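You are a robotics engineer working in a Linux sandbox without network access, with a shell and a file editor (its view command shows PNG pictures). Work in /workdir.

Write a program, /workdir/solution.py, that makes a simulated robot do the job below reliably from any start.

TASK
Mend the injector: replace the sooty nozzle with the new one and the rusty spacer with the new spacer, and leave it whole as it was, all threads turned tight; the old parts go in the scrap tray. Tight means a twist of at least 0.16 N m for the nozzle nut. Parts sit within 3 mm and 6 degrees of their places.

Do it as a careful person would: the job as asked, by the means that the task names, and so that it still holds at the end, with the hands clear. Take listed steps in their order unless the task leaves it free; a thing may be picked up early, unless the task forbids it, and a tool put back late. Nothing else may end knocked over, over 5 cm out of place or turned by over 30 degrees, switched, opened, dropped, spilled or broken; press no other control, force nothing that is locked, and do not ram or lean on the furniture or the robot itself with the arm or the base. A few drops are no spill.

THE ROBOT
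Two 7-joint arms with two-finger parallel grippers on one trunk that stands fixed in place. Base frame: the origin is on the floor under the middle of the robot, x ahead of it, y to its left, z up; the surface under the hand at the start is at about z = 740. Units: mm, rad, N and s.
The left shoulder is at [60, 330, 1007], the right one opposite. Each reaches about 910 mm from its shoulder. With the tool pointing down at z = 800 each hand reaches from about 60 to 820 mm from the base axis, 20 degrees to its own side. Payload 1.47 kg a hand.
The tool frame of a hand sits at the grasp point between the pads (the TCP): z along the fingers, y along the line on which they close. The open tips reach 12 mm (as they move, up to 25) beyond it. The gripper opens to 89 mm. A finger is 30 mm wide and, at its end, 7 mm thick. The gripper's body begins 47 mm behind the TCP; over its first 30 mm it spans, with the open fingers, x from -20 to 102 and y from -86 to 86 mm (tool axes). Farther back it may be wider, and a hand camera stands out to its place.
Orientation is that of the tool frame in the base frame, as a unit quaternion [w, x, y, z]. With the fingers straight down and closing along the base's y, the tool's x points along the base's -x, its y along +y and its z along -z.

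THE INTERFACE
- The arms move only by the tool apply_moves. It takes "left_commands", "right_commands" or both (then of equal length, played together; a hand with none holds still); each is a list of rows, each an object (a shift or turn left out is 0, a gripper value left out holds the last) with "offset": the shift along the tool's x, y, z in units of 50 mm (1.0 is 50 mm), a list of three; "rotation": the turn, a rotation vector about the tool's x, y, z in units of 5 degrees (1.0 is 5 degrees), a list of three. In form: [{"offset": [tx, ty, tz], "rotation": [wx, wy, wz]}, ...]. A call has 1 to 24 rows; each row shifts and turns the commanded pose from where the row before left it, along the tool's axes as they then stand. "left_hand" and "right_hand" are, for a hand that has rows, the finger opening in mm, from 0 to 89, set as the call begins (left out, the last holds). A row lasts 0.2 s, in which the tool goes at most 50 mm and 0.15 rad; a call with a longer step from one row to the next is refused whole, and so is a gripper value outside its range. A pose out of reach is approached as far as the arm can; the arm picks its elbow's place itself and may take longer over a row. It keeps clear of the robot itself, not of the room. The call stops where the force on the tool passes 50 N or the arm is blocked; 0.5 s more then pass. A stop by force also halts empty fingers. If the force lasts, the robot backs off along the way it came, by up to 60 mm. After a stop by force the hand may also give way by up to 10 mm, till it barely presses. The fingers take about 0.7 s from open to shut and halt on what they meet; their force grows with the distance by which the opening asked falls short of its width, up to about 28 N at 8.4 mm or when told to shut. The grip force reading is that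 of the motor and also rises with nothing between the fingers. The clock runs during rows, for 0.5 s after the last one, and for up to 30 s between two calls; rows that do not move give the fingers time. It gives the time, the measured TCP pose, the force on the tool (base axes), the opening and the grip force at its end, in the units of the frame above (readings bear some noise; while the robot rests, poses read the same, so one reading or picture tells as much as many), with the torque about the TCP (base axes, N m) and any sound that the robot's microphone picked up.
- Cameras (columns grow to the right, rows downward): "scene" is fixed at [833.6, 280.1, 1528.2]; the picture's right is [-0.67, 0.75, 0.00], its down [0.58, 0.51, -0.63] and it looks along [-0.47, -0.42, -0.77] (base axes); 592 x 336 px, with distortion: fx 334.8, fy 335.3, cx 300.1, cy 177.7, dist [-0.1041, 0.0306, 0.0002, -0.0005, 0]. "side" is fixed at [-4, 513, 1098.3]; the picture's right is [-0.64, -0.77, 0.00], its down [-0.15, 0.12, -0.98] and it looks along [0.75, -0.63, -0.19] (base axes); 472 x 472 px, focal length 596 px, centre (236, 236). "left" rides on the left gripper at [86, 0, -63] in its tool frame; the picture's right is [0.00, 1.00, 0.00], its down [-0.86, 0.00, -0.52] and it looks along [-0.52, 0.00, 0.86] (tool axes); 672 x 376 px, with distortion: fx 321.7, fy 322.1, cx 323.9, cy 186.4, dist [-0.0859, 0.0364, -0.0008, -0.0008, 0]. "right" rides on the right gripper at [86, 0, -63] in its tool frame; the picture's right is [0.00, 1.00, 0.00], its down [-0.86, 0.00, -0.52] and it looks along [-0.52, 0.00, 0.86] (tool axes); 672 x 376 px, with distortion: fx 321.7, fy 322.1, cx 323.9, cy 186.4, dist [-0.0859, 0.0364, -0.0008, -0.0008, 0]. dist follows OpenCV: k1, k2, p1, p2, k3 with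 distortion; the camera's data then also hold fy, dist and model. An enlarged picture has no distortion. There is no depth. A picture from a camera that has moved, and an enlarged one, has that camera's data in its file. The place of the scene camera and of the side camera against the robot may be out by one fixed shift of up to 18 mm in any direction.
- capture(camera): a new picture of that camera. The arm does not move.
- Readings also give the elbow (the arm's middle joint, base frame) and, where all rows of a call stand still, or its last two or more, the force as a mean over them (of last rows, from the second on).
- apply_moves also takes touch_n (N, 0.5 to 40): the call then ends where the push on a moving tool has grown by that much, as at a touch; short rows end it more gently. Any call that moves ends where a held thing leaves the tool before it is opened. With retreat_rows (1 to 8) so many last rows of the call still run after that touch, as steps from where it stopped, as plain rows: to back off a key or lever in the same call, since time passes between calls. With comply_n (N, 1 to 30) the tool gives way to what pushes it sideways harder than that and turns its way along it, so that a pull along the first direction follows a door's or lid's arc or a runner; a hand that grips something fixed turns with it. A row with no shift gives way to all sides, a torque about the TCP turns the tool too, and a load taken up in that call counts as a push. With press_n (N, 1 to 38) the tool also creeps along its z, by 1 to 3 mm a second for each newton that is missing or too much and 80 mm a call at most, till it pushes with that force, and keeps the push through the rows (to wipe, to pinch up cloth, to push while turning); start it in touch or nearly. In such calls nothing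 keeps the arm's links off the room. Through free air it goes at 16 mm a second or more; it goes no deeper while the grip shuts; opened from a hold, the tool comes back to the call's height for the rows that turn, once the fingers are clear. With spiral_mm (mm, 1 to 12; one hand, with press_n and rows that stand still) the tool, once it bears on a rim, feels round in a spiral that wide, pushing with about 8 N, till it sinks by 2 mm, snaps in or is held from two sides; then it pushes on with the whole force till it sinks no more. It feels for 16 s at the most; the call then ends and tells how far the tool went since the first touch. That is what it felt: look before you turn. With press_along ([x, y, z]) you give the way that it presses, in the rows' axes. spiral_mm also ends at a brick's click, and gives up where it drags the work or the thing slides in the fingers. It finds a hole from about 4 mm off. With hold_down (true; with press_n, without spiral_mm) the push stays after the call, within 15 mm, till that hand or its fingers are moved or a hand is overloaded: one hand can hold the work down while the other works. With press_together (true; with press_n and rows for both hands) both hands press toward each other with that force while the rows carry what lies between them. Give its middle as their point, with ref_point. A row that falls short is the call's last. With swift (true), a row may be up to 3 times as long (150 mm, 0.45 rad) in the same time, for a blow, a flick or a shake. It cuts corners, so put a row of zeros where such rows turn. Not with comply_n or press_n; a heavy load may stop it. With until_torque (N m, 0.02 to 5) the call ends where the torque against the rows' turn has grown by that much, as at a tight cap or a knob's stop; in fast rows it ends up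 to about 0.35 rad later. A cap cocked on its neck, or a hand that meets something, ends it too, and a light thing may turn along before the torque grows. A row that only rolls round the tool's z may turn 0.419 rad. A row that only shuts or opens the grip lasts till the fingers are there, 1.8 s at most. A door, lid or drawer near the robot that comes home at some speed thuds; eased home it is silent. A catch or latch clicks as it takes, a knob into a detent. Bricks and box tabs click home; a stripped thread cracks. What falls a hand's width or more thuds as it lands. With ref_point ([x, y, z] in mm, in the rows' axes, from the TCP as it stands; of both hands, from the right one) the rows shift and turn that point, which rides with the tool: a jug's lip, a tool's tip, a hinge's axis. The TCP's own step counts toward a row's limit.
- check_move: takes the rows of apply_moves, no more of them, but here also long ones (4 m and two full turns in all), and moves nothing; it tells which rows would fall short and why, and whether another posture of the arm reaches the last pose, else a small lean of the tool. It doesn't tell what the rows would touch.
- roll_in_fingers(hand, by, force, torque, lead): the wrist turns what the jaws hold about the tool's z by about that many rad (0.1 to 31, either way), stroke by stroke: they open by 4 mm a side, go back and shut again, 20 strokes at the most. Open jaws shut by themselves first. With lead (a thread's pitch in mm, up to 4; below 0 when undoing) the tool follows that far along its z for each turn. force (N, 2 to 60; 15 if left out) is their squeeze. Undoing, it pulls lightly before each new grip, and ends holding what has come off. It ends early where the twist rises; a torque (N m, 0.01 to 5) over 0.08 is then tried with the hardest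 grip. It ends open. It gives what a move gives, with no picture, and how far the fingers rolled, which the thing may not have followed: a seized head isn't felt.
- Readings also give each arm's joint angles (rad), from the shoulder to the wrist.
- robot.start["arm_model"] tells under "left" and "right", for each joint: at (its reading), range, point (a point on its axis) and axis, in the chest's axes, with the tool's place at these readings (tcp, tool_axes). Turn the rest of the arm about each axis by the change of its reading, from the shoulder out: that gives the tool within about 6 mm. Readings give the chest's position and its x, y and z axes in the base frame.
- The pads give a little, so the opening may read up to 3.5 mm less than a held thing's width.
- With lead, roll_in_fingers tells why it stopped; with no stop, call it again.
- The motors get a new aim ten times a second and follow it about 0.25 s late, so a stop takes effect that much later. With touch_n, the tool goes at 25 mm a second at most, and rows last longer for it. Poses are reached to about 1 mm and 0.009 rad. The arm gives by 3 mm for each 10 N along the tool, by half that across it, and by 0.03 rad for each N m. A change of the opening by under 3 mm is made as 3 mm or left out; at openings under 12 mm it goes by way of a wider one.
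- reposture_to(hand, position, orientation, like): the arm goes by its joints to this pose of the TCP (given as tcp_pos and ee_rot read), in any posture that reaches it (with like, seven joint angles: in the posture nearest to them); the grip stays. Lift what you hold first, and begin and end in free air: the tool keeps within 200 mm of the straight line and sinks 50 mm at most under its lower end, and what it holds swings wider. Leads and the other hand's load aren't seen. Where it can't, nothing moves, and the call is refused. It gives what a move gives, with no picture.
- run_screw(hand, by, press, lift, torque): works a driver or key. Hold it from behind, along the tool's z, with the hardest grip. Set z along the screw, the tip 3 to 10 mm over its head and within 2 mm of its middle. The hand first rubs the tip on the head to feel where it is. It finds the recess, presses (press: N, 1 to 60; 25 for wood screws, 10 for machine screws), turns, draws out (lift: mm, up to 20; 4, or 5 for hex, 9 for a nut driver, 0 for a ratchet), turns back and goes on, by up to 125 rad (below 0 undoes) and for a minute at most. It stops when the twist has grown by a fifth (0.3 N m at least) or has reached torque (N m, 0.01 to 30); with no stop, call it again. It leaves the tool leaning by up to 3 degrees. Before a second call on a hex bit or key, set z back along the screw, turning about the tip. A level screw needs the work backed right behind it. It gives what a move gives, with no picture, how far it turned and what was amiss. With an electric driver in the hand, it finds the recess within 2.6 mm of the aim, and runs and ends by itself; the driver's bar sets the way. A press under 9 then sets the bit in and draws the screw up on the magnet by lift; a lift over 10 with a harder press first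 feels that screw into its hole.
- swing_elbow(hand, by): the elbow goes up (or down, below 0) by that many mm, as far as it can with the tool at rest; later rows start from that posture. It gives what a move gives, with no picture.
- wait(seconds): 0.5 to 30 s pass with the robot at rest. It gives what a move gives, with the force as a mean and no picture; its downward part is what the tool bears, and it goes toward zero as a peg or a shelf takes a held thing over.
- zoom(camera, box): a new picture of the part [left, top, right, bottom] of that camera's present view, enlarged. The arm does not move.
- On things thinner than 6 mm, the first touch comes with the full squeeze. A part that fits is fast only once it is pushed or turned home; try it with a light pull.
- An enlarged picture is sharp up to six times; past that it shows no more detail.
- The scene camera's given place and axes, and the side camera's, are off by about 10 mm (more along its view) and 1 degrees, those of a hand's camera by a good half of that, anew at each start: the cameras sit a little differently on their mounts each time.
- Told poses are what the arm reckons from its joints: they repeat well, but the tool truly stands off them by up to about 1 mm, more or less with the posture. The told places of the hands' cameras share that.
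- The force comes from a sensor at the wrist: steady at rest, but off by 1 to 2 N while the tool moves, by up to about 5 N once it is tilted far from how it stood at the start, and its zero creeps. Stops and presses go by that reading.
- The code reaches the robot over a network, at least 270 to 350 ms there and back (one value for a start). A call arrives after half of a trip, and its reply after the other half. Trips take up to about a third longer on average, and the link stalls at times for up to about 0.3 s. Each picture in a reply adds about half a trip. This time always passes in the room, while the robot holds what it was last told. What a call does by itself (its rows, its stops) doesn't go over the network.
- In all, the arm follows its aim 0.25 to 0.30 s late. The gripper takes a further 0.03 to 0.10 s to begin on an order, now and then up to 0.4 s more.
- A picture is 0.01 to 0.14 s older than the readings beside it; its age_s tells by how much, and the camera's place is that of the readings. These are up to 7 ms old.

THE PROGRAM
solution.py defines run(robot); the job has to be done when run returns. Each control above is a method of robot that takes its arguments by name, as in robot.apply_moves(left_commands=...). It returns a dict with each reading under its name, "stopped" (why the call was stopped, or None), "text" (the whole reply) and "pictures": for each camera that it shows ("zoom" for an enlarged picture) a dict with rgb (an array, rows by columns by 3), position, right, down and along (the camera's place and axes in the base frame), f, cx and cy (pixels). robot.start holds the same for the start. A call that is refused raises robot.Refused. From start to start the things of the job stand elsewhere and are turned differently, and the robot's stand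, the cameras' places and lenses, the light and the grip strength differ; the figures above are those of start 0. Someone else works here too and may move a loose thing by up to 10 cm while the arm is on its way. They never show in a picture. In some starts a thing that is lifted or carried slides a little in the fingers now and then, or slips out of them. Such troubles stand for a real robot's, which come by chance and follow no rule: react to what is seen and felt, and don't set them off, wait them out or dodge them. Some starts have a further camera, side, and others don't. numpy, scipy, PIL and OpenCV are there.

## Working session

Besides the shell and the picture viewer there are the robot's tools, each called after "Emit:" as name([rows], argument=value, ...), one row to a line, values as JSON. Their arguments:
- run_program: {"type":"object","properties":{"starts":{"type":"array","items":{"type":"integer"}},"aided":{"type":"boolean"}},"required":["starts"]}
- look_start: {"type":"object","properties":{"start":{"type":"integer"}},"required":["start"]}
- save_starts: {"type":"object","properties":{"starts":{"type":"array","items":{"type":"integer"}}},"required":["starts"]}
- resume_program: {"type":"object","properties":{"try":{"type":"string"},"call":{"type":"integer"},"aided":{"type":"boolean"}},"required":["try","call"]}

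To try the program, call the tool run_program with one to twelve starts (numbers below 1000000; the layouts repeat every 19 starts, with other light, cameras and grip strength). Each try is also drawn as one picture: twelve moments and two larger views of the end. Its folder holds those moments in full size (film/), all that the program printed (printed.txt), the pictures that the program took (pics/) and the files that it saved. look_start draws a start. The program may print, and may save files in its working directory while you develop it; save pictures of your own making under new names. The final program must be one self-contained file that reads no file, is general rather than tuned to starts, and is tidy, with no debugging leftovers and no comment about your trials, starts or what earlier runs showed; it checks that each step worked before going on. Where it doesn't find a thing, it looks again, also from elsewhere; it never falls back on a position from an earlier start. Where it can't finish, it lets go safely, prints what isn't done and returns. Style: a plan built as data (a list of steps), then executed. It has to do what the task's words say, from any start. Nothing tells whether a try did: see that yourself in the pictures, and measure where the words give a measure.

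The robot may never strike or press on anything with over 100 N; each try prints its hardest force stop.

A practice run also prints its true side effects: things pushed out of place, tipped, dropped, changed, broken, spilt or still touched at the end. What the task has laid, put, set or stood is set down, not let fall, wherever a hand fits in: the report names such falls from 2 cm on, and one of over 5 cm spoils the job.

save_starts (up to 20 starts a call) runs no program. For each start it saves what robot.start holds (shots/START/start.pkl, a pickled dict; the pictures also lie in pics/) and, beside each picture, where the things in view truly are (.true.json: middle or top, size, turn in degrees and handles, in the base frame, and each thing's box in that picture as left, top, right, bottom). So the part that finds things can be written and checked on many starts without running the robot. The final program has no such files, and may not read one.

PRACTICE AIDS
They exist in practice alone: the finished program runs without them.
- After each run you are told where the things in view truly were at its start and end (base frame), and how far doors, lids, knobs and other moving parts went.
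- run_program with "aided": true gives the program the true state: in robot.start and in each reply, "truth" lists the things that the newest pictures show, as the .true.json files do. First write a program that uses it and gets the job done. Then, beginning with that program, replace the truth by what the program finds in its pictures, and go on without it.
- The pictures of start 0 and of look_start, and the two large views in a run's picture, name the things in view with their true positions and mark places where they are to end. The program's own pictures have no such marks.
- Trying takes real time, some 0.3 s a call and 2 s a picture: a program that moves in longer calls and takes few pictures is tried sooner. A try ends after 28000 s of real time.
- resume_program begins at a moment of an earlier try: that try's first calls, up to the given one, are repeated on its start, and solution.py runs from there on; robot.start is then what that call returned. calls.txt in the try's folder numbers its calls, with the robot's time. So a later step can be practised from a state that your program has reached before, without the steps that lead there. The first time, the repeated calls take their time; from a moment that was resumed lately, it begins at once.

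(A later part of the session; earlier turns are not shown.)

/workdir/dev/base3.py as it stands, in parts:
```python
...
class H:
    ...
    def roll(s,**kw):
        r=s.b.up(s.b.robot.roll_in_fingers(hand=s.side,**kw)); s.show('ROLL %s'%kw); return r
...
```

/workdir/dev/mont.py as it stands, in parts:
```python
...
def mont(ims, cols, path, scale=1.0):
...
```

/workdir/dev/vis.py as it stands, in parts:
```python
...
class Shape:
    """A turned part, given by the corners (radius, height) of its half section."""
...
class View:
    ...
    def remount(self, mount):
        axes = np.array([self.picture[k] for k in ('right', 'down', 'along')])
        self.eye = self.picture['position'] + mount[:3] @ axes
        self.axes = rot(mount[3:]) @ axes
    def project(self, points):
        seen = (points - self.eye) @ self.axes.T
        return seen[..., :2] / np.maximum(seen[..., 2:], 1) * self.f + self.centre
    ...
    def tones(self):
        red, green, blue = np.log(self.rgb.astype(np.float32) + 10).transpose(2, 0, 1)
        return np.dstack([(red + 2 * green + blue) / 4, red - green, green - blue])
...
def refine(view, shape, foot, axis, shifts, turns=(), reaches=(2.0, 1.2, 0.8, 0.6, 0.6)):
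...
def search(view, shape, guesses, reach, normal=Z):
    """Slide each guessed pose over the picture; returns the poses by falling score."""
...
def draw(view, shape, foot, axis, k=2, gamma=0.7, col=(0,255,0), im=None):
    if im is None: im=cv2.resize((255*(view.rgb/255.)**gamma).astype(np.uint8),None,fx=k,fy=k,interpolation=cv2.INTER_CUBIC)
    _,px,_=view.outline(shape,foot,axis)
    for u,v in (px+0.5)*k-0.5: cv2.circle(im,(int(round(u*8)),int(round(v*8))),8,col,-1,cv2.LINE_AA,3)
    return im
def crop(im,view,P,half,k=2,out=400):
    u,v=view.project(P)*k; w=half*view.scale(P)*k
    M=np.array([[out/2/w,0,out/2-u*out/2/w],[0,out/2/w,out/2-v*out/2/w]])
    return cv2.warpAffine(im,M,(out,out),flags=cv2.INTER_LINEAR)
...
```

View /workdir/view/a.png

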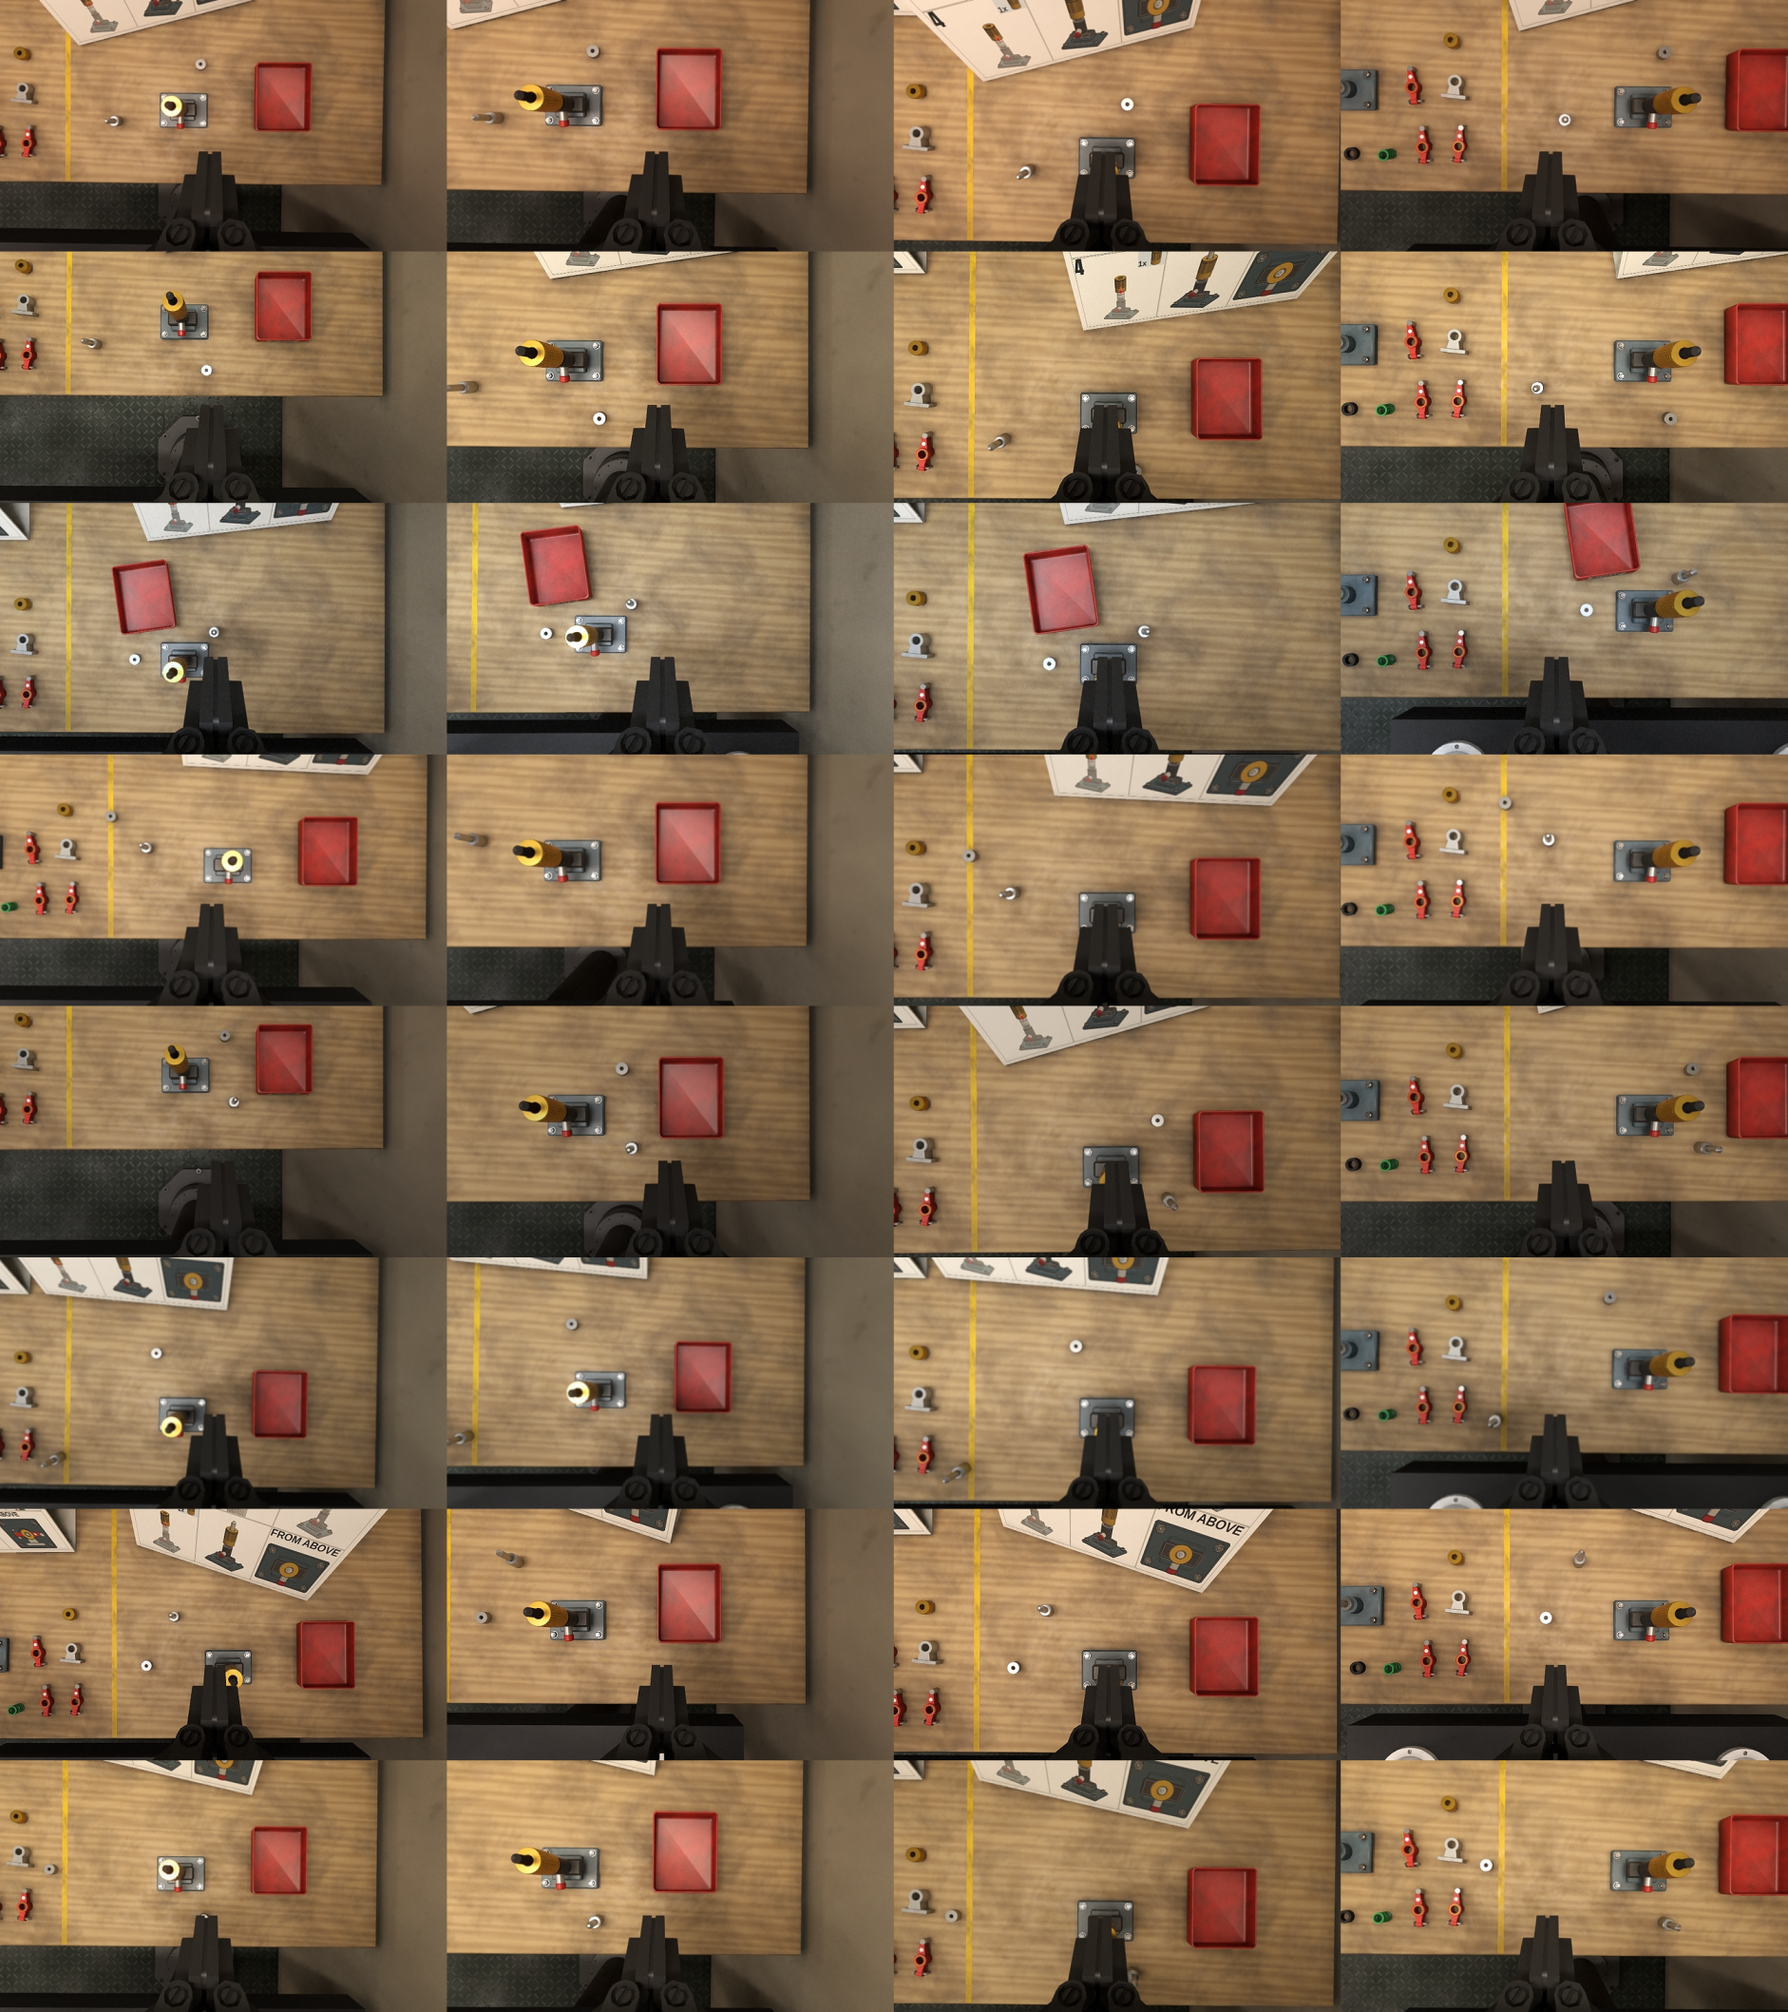

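```bash
cd /workdir; cat > dev/t5.py <<'EOF'
import sys,pickle,time; sys.path.insert(0,'dev')
from vis import *; from mont import mont
ims=[]
for st in (0,4,6,7,13,18):
    L=pickle.load(open('runs/009_start%s/log.pkl'%st,'rb'))
    for e in [e for e in L if e['tag'] in('first','survey')][2:]:
        v=View(e['pic']); t=cv2.GaussianBlur(v.tones,(0,0),1.2)
        w=np.median(t[40:230,100:570].reshape(-1,3),0); d=t-w
        print(st,w,'sd',1.48*np.median(np.abs(d[40:230,100:570].reshape(-1,3)),0))
        im=np.clip(128+np.dstack([d[...,1]*500,d[...,2]*500,d[...,0]*100]),0,255).astype(np.uint8)
        ims.append(im)
mont(ims,3,'view/a.png',0.95)
EOF
python dev/t5.py
```

```text
0 [4.96 0.26 0.34] sd [0.2  0.03 0.04]
0 [4.92 0.26 0.35] sd [0.11 0.02 0.03]
4 [4.98 0.14 0.23] sd [0.12 0.02 0.03]
4 [4.98 0.13 0.22] sd [0.15 0.02 0.03]
6 [4.96 0.2  0.3 ] sd [0.17 0.02 0.03]
6 [5.05 0.2  0.31] sd [0.11 0.02 0.03]
7 [4.87 0.2  0.3 ] sd [0.16 0.02 0.03]
7 [4.9  0.19 0.31] sd [0.11 0.02 0.02]
13 [5.   0.18 0.29] sd [0.17 0.02 0.02]
13 [4.94 0.18 0.29] sd [0.13 0.02 0.02]
18 [4.88 0.21 0.36] sd [0.19 0.02 0.03]
18 [5.05 0.21 0.36] sd [0.1  0.02 0.03]
```

View /workdir/view/a.png

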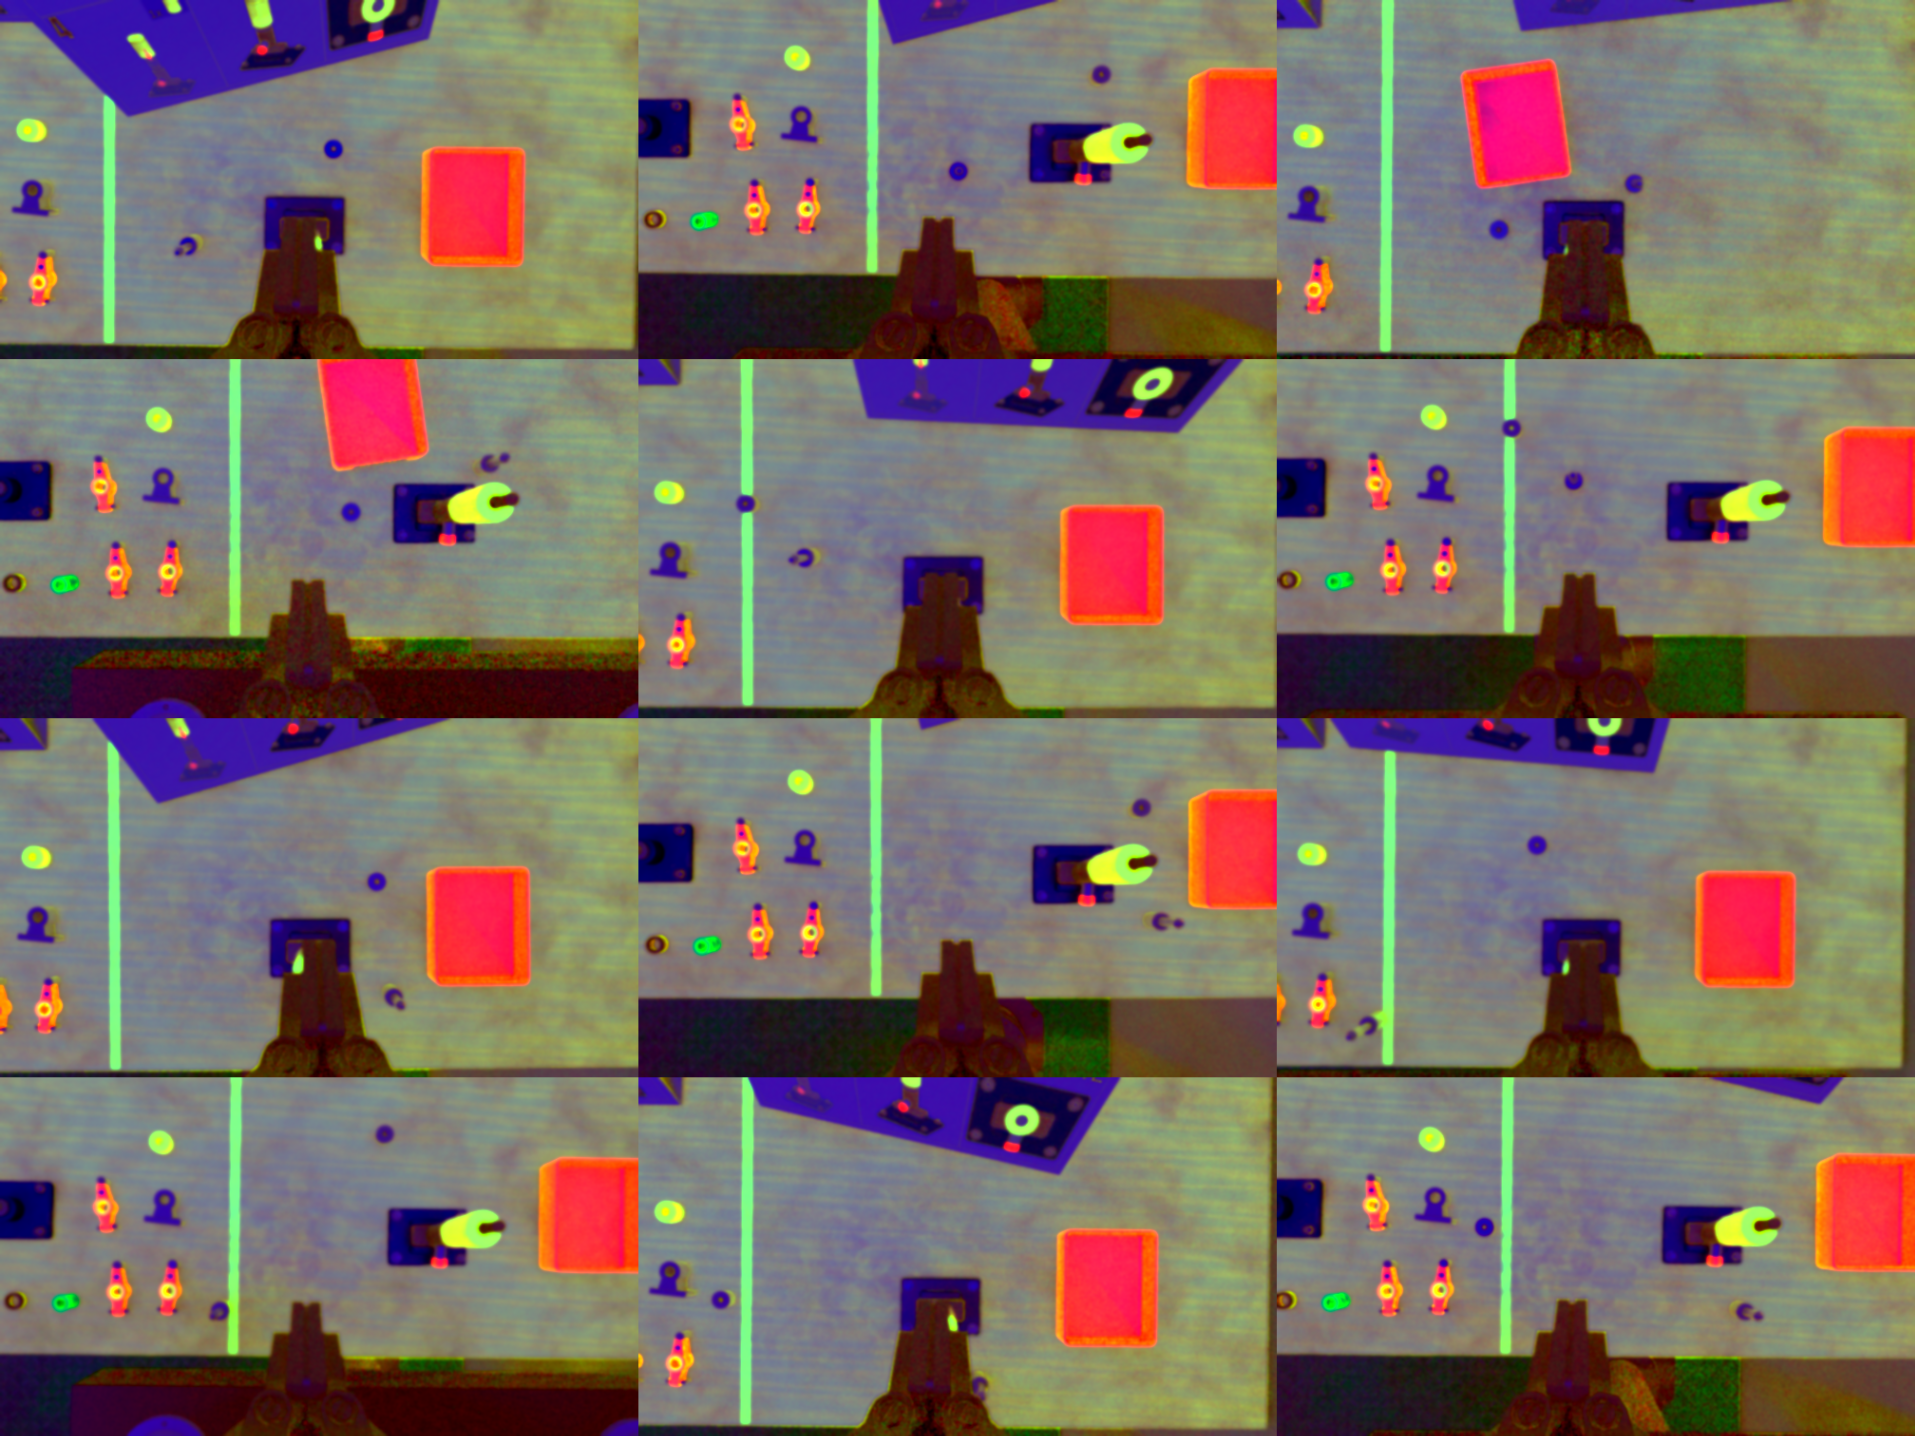

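```bash
cd /workdir; cat >> dev/vis.py <<'EOF'
SPACER=Shape([(3.6,0.8),(4.4,0),(12,0),(12,11.4),(11.4,12),(4.4,12),(3.6,11.2)])
NOZZLE=Shape([(0,12),(3.6,12),(3.6,0),(12,0),(12,20.5),(10.5,22),(6,22),(6,48.5),(2,54),(0,54)])
NUT=Shape([(13,46),(13,0),(17.2,0),(17.4,50.3),(16.8,51),(7.9,51),(7,50),(7,46)])
CROWN=Shape([(0,0),(17.4,0),(17.4,50.3),(16.9,51),(7.8,51),(6.1,51),(6.1,72.4),(2,77.8),(0,77.8)])
EOF
cat > dev/t6.py <<'EOF'
import sys,pickle,time; sys.path.insert(0,'dev')
from vis import *; from mont import mont
M={}
for st in (0,1,4,6,7,13,15,18):
    L=pickle.load(open('runs/009_start%s/log.pkl'%st,'rb'))
    vs=[View(e['pic']) for e in L if e['tag']=='calib']
    n=np.array(L[-1]['truth']['nozzle nut']['centre']); n[2]=823
    x=np.zeros(8); mid=np.array([0,0,45])
    for it in range(2):
        seen=[]
        for v in vs:
            v.remount(x[:6]); f=n+[x[6],x[7],0]
            if it==0: s,f,a=search(v,CROWN,[(f,Z)],20)[0]
            m,f2,a=refine(v,CROWN,f,Z,[X,Y,Z],reaches=(3,2,1.2,.8,.6,.6) if it==0 else (1.2,.8,.6,.6))
            seen.append(v.axes@(f2+mid-v.eye))
        def res(x):
            out=[]
            for v,a in zip(vs,seen):
                v.remount(x[:6]); b=v.axes@(n+[x[6],x[7],0]+mid-v.eye)
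                out+=[(a[:2]/a[2]-b[:2]/b[2])*a[2]/0.2,[(a[2]-b[2])/1.0]]
            return np.concatenate(out+[x[:3]/5,x[3:6]/0.008])
        r=least_squares(res,x,loss='soft_l1'); x=r.x
    e=L[-1]; v=View(e['pic'],x[:6]); f=n+[x[6],x[7],0]
    m,f2,a=refine(v,CROWN,f,Z,[X,Y,Z],reaches=(3,2,1.2,.8,.6,.6))
    p=np.array(e['r']['right_tcp_pos']); R=Rotation.from_quat(np.roll(e['r']['right_ee_rot'],-1)).as_matrix()
    print(st,x[:3],np.degrees(x[3:6]),x[6:],'rms %.2f'%np.sqrt(np.mean(r.fun[:-6]**2)),'held %.2f'%m,f2-f,'in tool',R.T@(f2-p), e['r']['right_opening'])
    M[st]=x
pickle.dump(M,open('dev/mounts9.pkl','wb'))
EOF
python dev/t6.py
```

```text
0 [3.37 0.23 1.28] [0.56 0.48 0.27] [0.21 1.85] rms 0.41 held 0.59 [-0.12  0.05 -0.78] in tool [ 1.03 -0.63 42.19] 34.8
1 [2.08 1.28 1.13] [-0.43  0.25  0.16] [0.2  0.52] rms 0.39 held 0.54 [-0.4  -0.33 -0.98] in tool [-0.34 -0.39 42.18] 34.8
4 [-0.16  1.2   3.6 ] [-0.17  0.09  0.05] [-0.92  0.14] rms 0.39 held 0.57 [-0.32 -0.26 -1.01] in tool [-0.57 -0.57 41.81] 34.0
6 [1.6  2.28 1.95] [0.24 0.04 0.03] [0.41 0.61] rms 0.50 held 0.60 [-0.44 -0.01 -0.8 ] in tool [ 0.69  0.33 41.8 ] 34.8
7 [-4.09 -0.05  0.55] [-0.16  0.01 -0.04] [0.3  0.66] rms 0.41 held 0.61 [-0.3  -0.15 -0.86] in tool [ 0.62 -0.46 42.06] 34.7
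13 [ 0.28 -2.82 -7.73] [ 0.08 -0.06 -0.04] [0.75 0.07] rms 0.51 held 0.55 [ 0.14  0.37 -0.05] in tool [ 0.34  0.46 41.45] 34.0
15 [ 0.7  -1.49 -9.84] [-0.65  0.38  0.21] [1.15 0.92] rms 0.40 held 0.56 [-1.14 -0.64 -1.53] in tool [ 0.22 -0.   42.13] 34.9
18 [ 4.17 -0.58 -2.04] [-0.18 -0.11 -0.01] [-0.92  1.16] rms 0.41 held 0.58 [-0.54 -0.25 -0.5 ] in tool [-0.07 -0.64 41.7 ] 34.8
```

```bash
cd /workdir; cat > dev/t7.py <<'EOF'
import sys,pickle,time; sys.path.insert(0,'dev')
from vis import *; from mont import mont
M=pickle.load(open('dev/mounts9.pkl','rb'))
ims=[]
for st in (0,1,4,6,7,13,15,18):
    L=pickle.load(open('runs/009_start%s/log.pkl'%st,'rb'))
    S=[e for e in L if e['tag'] in('first','survey')]
    T=L[-1]['truth']; n=np.array(T['nozzle nut']['centre']); tr=np.array(T['scrap tray']['centre'])
    v=View(S[0]['pic'],M[st][:6]); w=np.median(v.tones[40:230,100:570].reshape(-1,3),0)
    def at(k,P):
        v=View(S[k]['pic'],M[st][:6]); t=cv2.GaussianBlur(v.tones,(0,0),1.2)-w; u=v.project(np.array(P,float)).astype(int)
        return t[u[1],u[0]] if 0<=u[0]<672 and 0<=u[1]<378 else None
    print(st,'wall',at(1,[n[0],n[1]-470,740]),at(1,[n[0]+150,n[1]-520,740]),'edge',at(1,[n[0]-140,n[1]-390,740]),at(1,[n[0]+170,n[1]-390,740]),'tray',at(0,tr),at(3,tr),'nut',at(1,n+[0,-17,0]),'plate',at(1,[n[0]+25,n[1]-40,748]),'line',at(3,[n[0],n[1]+270,740]))
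    for e in L:
        if e['tag'].startswith('far'):
            name=e['tag'][4:]; sh=SPACER if 'spacer' in name else NOZZLE; v=View(e['pic'],M[st][:6]); c=np.array(T[name]['centre']); c[2]=740
            out=[]
            for s2 in (sh,NOZZLE if sh is SPACER else SPACER):
                G=[(c,Z)]+[(c+Z*12-a*s2.height/2,a) for a in [np.array([np.cos(t),np.sin(t),0]) for t in np.arange(24)*np.pi/12]]
                t0=time.time(); F=search(v,s2,G,25); R=[refine(v,s2,f,a,[X,Y],[Z] if a[2]<.5 else []) for s,f,a in F[:3]]
                out.append(' '.join('%s %.2f/%.2f'%('U' if f[2][2]>.5 else 'L',f[0],r[0]) for f,r in zip(F,R)))
                if s2 is sh: best=max(R,key=lambda r:r[0])
            print('     ',name,out,best[1]-c,round(time.time()-t0,2))
            ims.append(crop(draw(v,sh,best[1],best[2]),v,c+[0,0,20],35,out=400))
mont(ims,4,'view/a.png')
EOF
python dev/t7.py
```

```text
0 wall [-0.51 -0.08 -0.13] [-0.2  -0.07 -0.09] edge [-0.31  0.04  0.05] [-0.08  0.03  0.06] tray [-0.07  0.41 -0.22] [-0.56  0.87 -0.15] nut [-0.9   0.24  0.7 ] plate [ 0.17 -0.21 -0.29] line [ 0.17 -0.03  0.41]
      new spacer ['U 0.65/0.58 L 0.16/0.25 L 0.15/0.20', 'U 0.27/0.31 L 0.15/0.17 L 0.14/0.16'] [0.29 3.5  0.  ] 0.16
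      new nozzle ['U 0.52/0.80 L 0.14/0.24 L 0.13/0.18', 'L 0.32/0.42 L 0.28/0.39 U 0.27/0.37'] [1.16 3.16 0.  ] 0.14
1 wall [-0.5  -0.09 -0.13] [-0.11 -0.07 -0.1 ] edge [-0.23  0.03  0.06] [-0.01  0.03  0.06] tray [-0.14  0.51 -0.21] [-0.45  0.88 -0.16] nut [-0.72  0.23  0.67] plate [ 0.14 -0.18 -0.28] line [ 0.28 -0.02  0.42]
      new spacer ['L 0.17/0.27 L 0.14/0.23 L 0.14/0.22', 'L 0.10/0.25 L 0.10/0.16 L 0.10/0.13'] [ 15.37 -11.36  12.  ] 0.16
      new nozzle ['U 0.50/0.79 L 0.15/0.28 L 0.14/0.25', 'L 0.29/0.45 L 0.26/0.44 U 0.25/0.38'] [0.35 0.18 0.  ] 0.14
4 wall [-0.54 -0.09 -0.12] [-0.13 -0.07 -0.09] edge [-0.22  0.03  0.07] [0.02 0.01 0.05] tray [-0.    0.44 -0.23] [-0.08  0.49 -0.22] nut [-0.71  0.13  0.33] plate [ 0.44 -0.18 -0.25] line [ 0.16 -0.02  0.4 ]
      new spacer ['U 0.50/0.53 L 0.12/0.20 L 0.11/0.13', 'U 0.16/0.23 L 0.13/0.16 L 0.12/0.14'] [ 0.38 -1.12  0.  ] 0.15
      new nozzle ['U 0.38/0.72 L 0.15/0.25 L 0.13/0.23', 'U 0.25/0.39 L 0.17/0.23 L 0.16/0.20'] [-0.94  0.18  0.  ] 0.14
6 wall [-0.7  -0.09 -0.13] [-0.32 -0.06 -0.09] edge [-0.41  0.04  0.05] [-0.2   0.04  0.06] tray [-0.36  0.62 -0.19] [-0.58  0.86 -0.15] nut [-0.93  0.25  0.67] plate [ 0.09 -0.18 -0.27] line [ 0.13 -0.02  0.38]
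      new spacer ['U 0.62/0.65 L 0.25/0.26 L 0.25/0.26', 'L 0.22/0.27 U 0.20/0.15 L 0.18/0.20'] [ 1.13 -0.79  0.  ] 0.16
      new nozzle ['U 0.52/0.74 L 0.15/0.29 L 0.14/0.24', 'L 0.36/0.44 L 0.34/0.41 U 0.29/0.34'] [ 1.83 -0.44  0.  ] 0.14
7 wall [-0.6  -0.08 -0.13] [-0.22 -0.07 -0.09] edge [-0.3   0.04  0.05] [-0.11  0.03  0.07] tray [-0.15  0.52 -0.21] [-0.48  0.86 -0.15] nut [-0.84  0.23  0.62] plate [ 0.23 -0.18 -0.28] line [ 0.25 -0.02  0.4 ]
      new spacer ['U 0.64/0.60 L 0.16/0.15 L 0.15/0.18', 'U 0.23/0.26 L 0.13/0.17 L 0.13/0.14'] [0.71 0.9  0.  ] 0.18
      new nozzle ['U 0.44/0.74 L 0.12/0.17 L 0.11/0.17', 'L 0.23/0.38 U 0.22/0.34 L 0.22/0.34'] [1.52 1.2  0.  ] 0.16
13 wall [-0.53 -0.08 -0.12] [-0.19 -0.08 -0.09] edge [-0.33  0.03  0.05] [-0.01  0.02  0.05] tray [-0.33  0.56 -0.22] [-0.53  0.89 -0.16] nut [-0.82  0.15  0.32] plate [ 0.34 -0.18 -0.28] line [ 0.16 -0.01  0.4 ]
      new spacer ['U 0.62/0.60 L 0.17/0.14 L 0.16/0.21', 'U 0.23/0.23 L 0.14/0.15 L 0.14/0.15'] [1.11 0.3  0.  ] 0.16
      new nozzle ['U 0.47/0.74 L 0.22/0.34 L 0.14/0.22', 'L 0.38/0.53 L 0.34/0.47 U 0.30/0.39'] [3.73 4.63 0.  ] 0.14
15 wall [-0.7  -0.09 -0.12] [-0.26 -0.06 -0.08] edge [-0.31  0.04  0.07] [-0.06  0.02  0.05] tray [-0.49  0.65 -0.19] [-0.49  0.86 -0.14] nut [-0.85  0.26  0.68] plate [-0.08 -0.17 -0.25] line [ 0.2  -0.01  0.39]
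      new spacer ['U 0.57/0.59 L 0.20/0.25 L 0.19/0.25', 'U 0.19/0.23 L 0.13/0.17 L 0.12/0.18'] [ 2.44 -0.43  0.  ] 0.17
      new nozzle ['U 0.57/0.83 L 0.14/0.23 L 0.13/0.26', 'U 0.29/0.42 L 0.25/0.34 L 0.24/0.35'] [2.03 0.88 0.  ] 0.15
18 wall [-0.48 -0.07 -0.12] [-0.2  -0.06 -0.1 ] edge [-0.28  0.04  0.05] [-0.05  0.03  0.06] tray [-0.09  0.41 -0.22] [-0.49  0.86 -0.14] nut [-0.82  0.26  0.73] plate [ 0.09 -0.19 -0.29] line [ 0.21 -0.02  0.4 ]
      new spacer ['U 0.59/0.66 L 0.28/0.31 L 0.25/0.28', 'U 0.19/0.22 L 0.18/0.24 L 0.15/0.23'] [3.92 1.81 0.  ] 0.17
      new nozzle ['U 0.23/0.49 L 0.15/0.36 L 0.11/0.22', 'L 0.18/0.32 L 0.17/0.31 L 0.14/0.29'] [1.92 3.94 0.  ] 0.16
```

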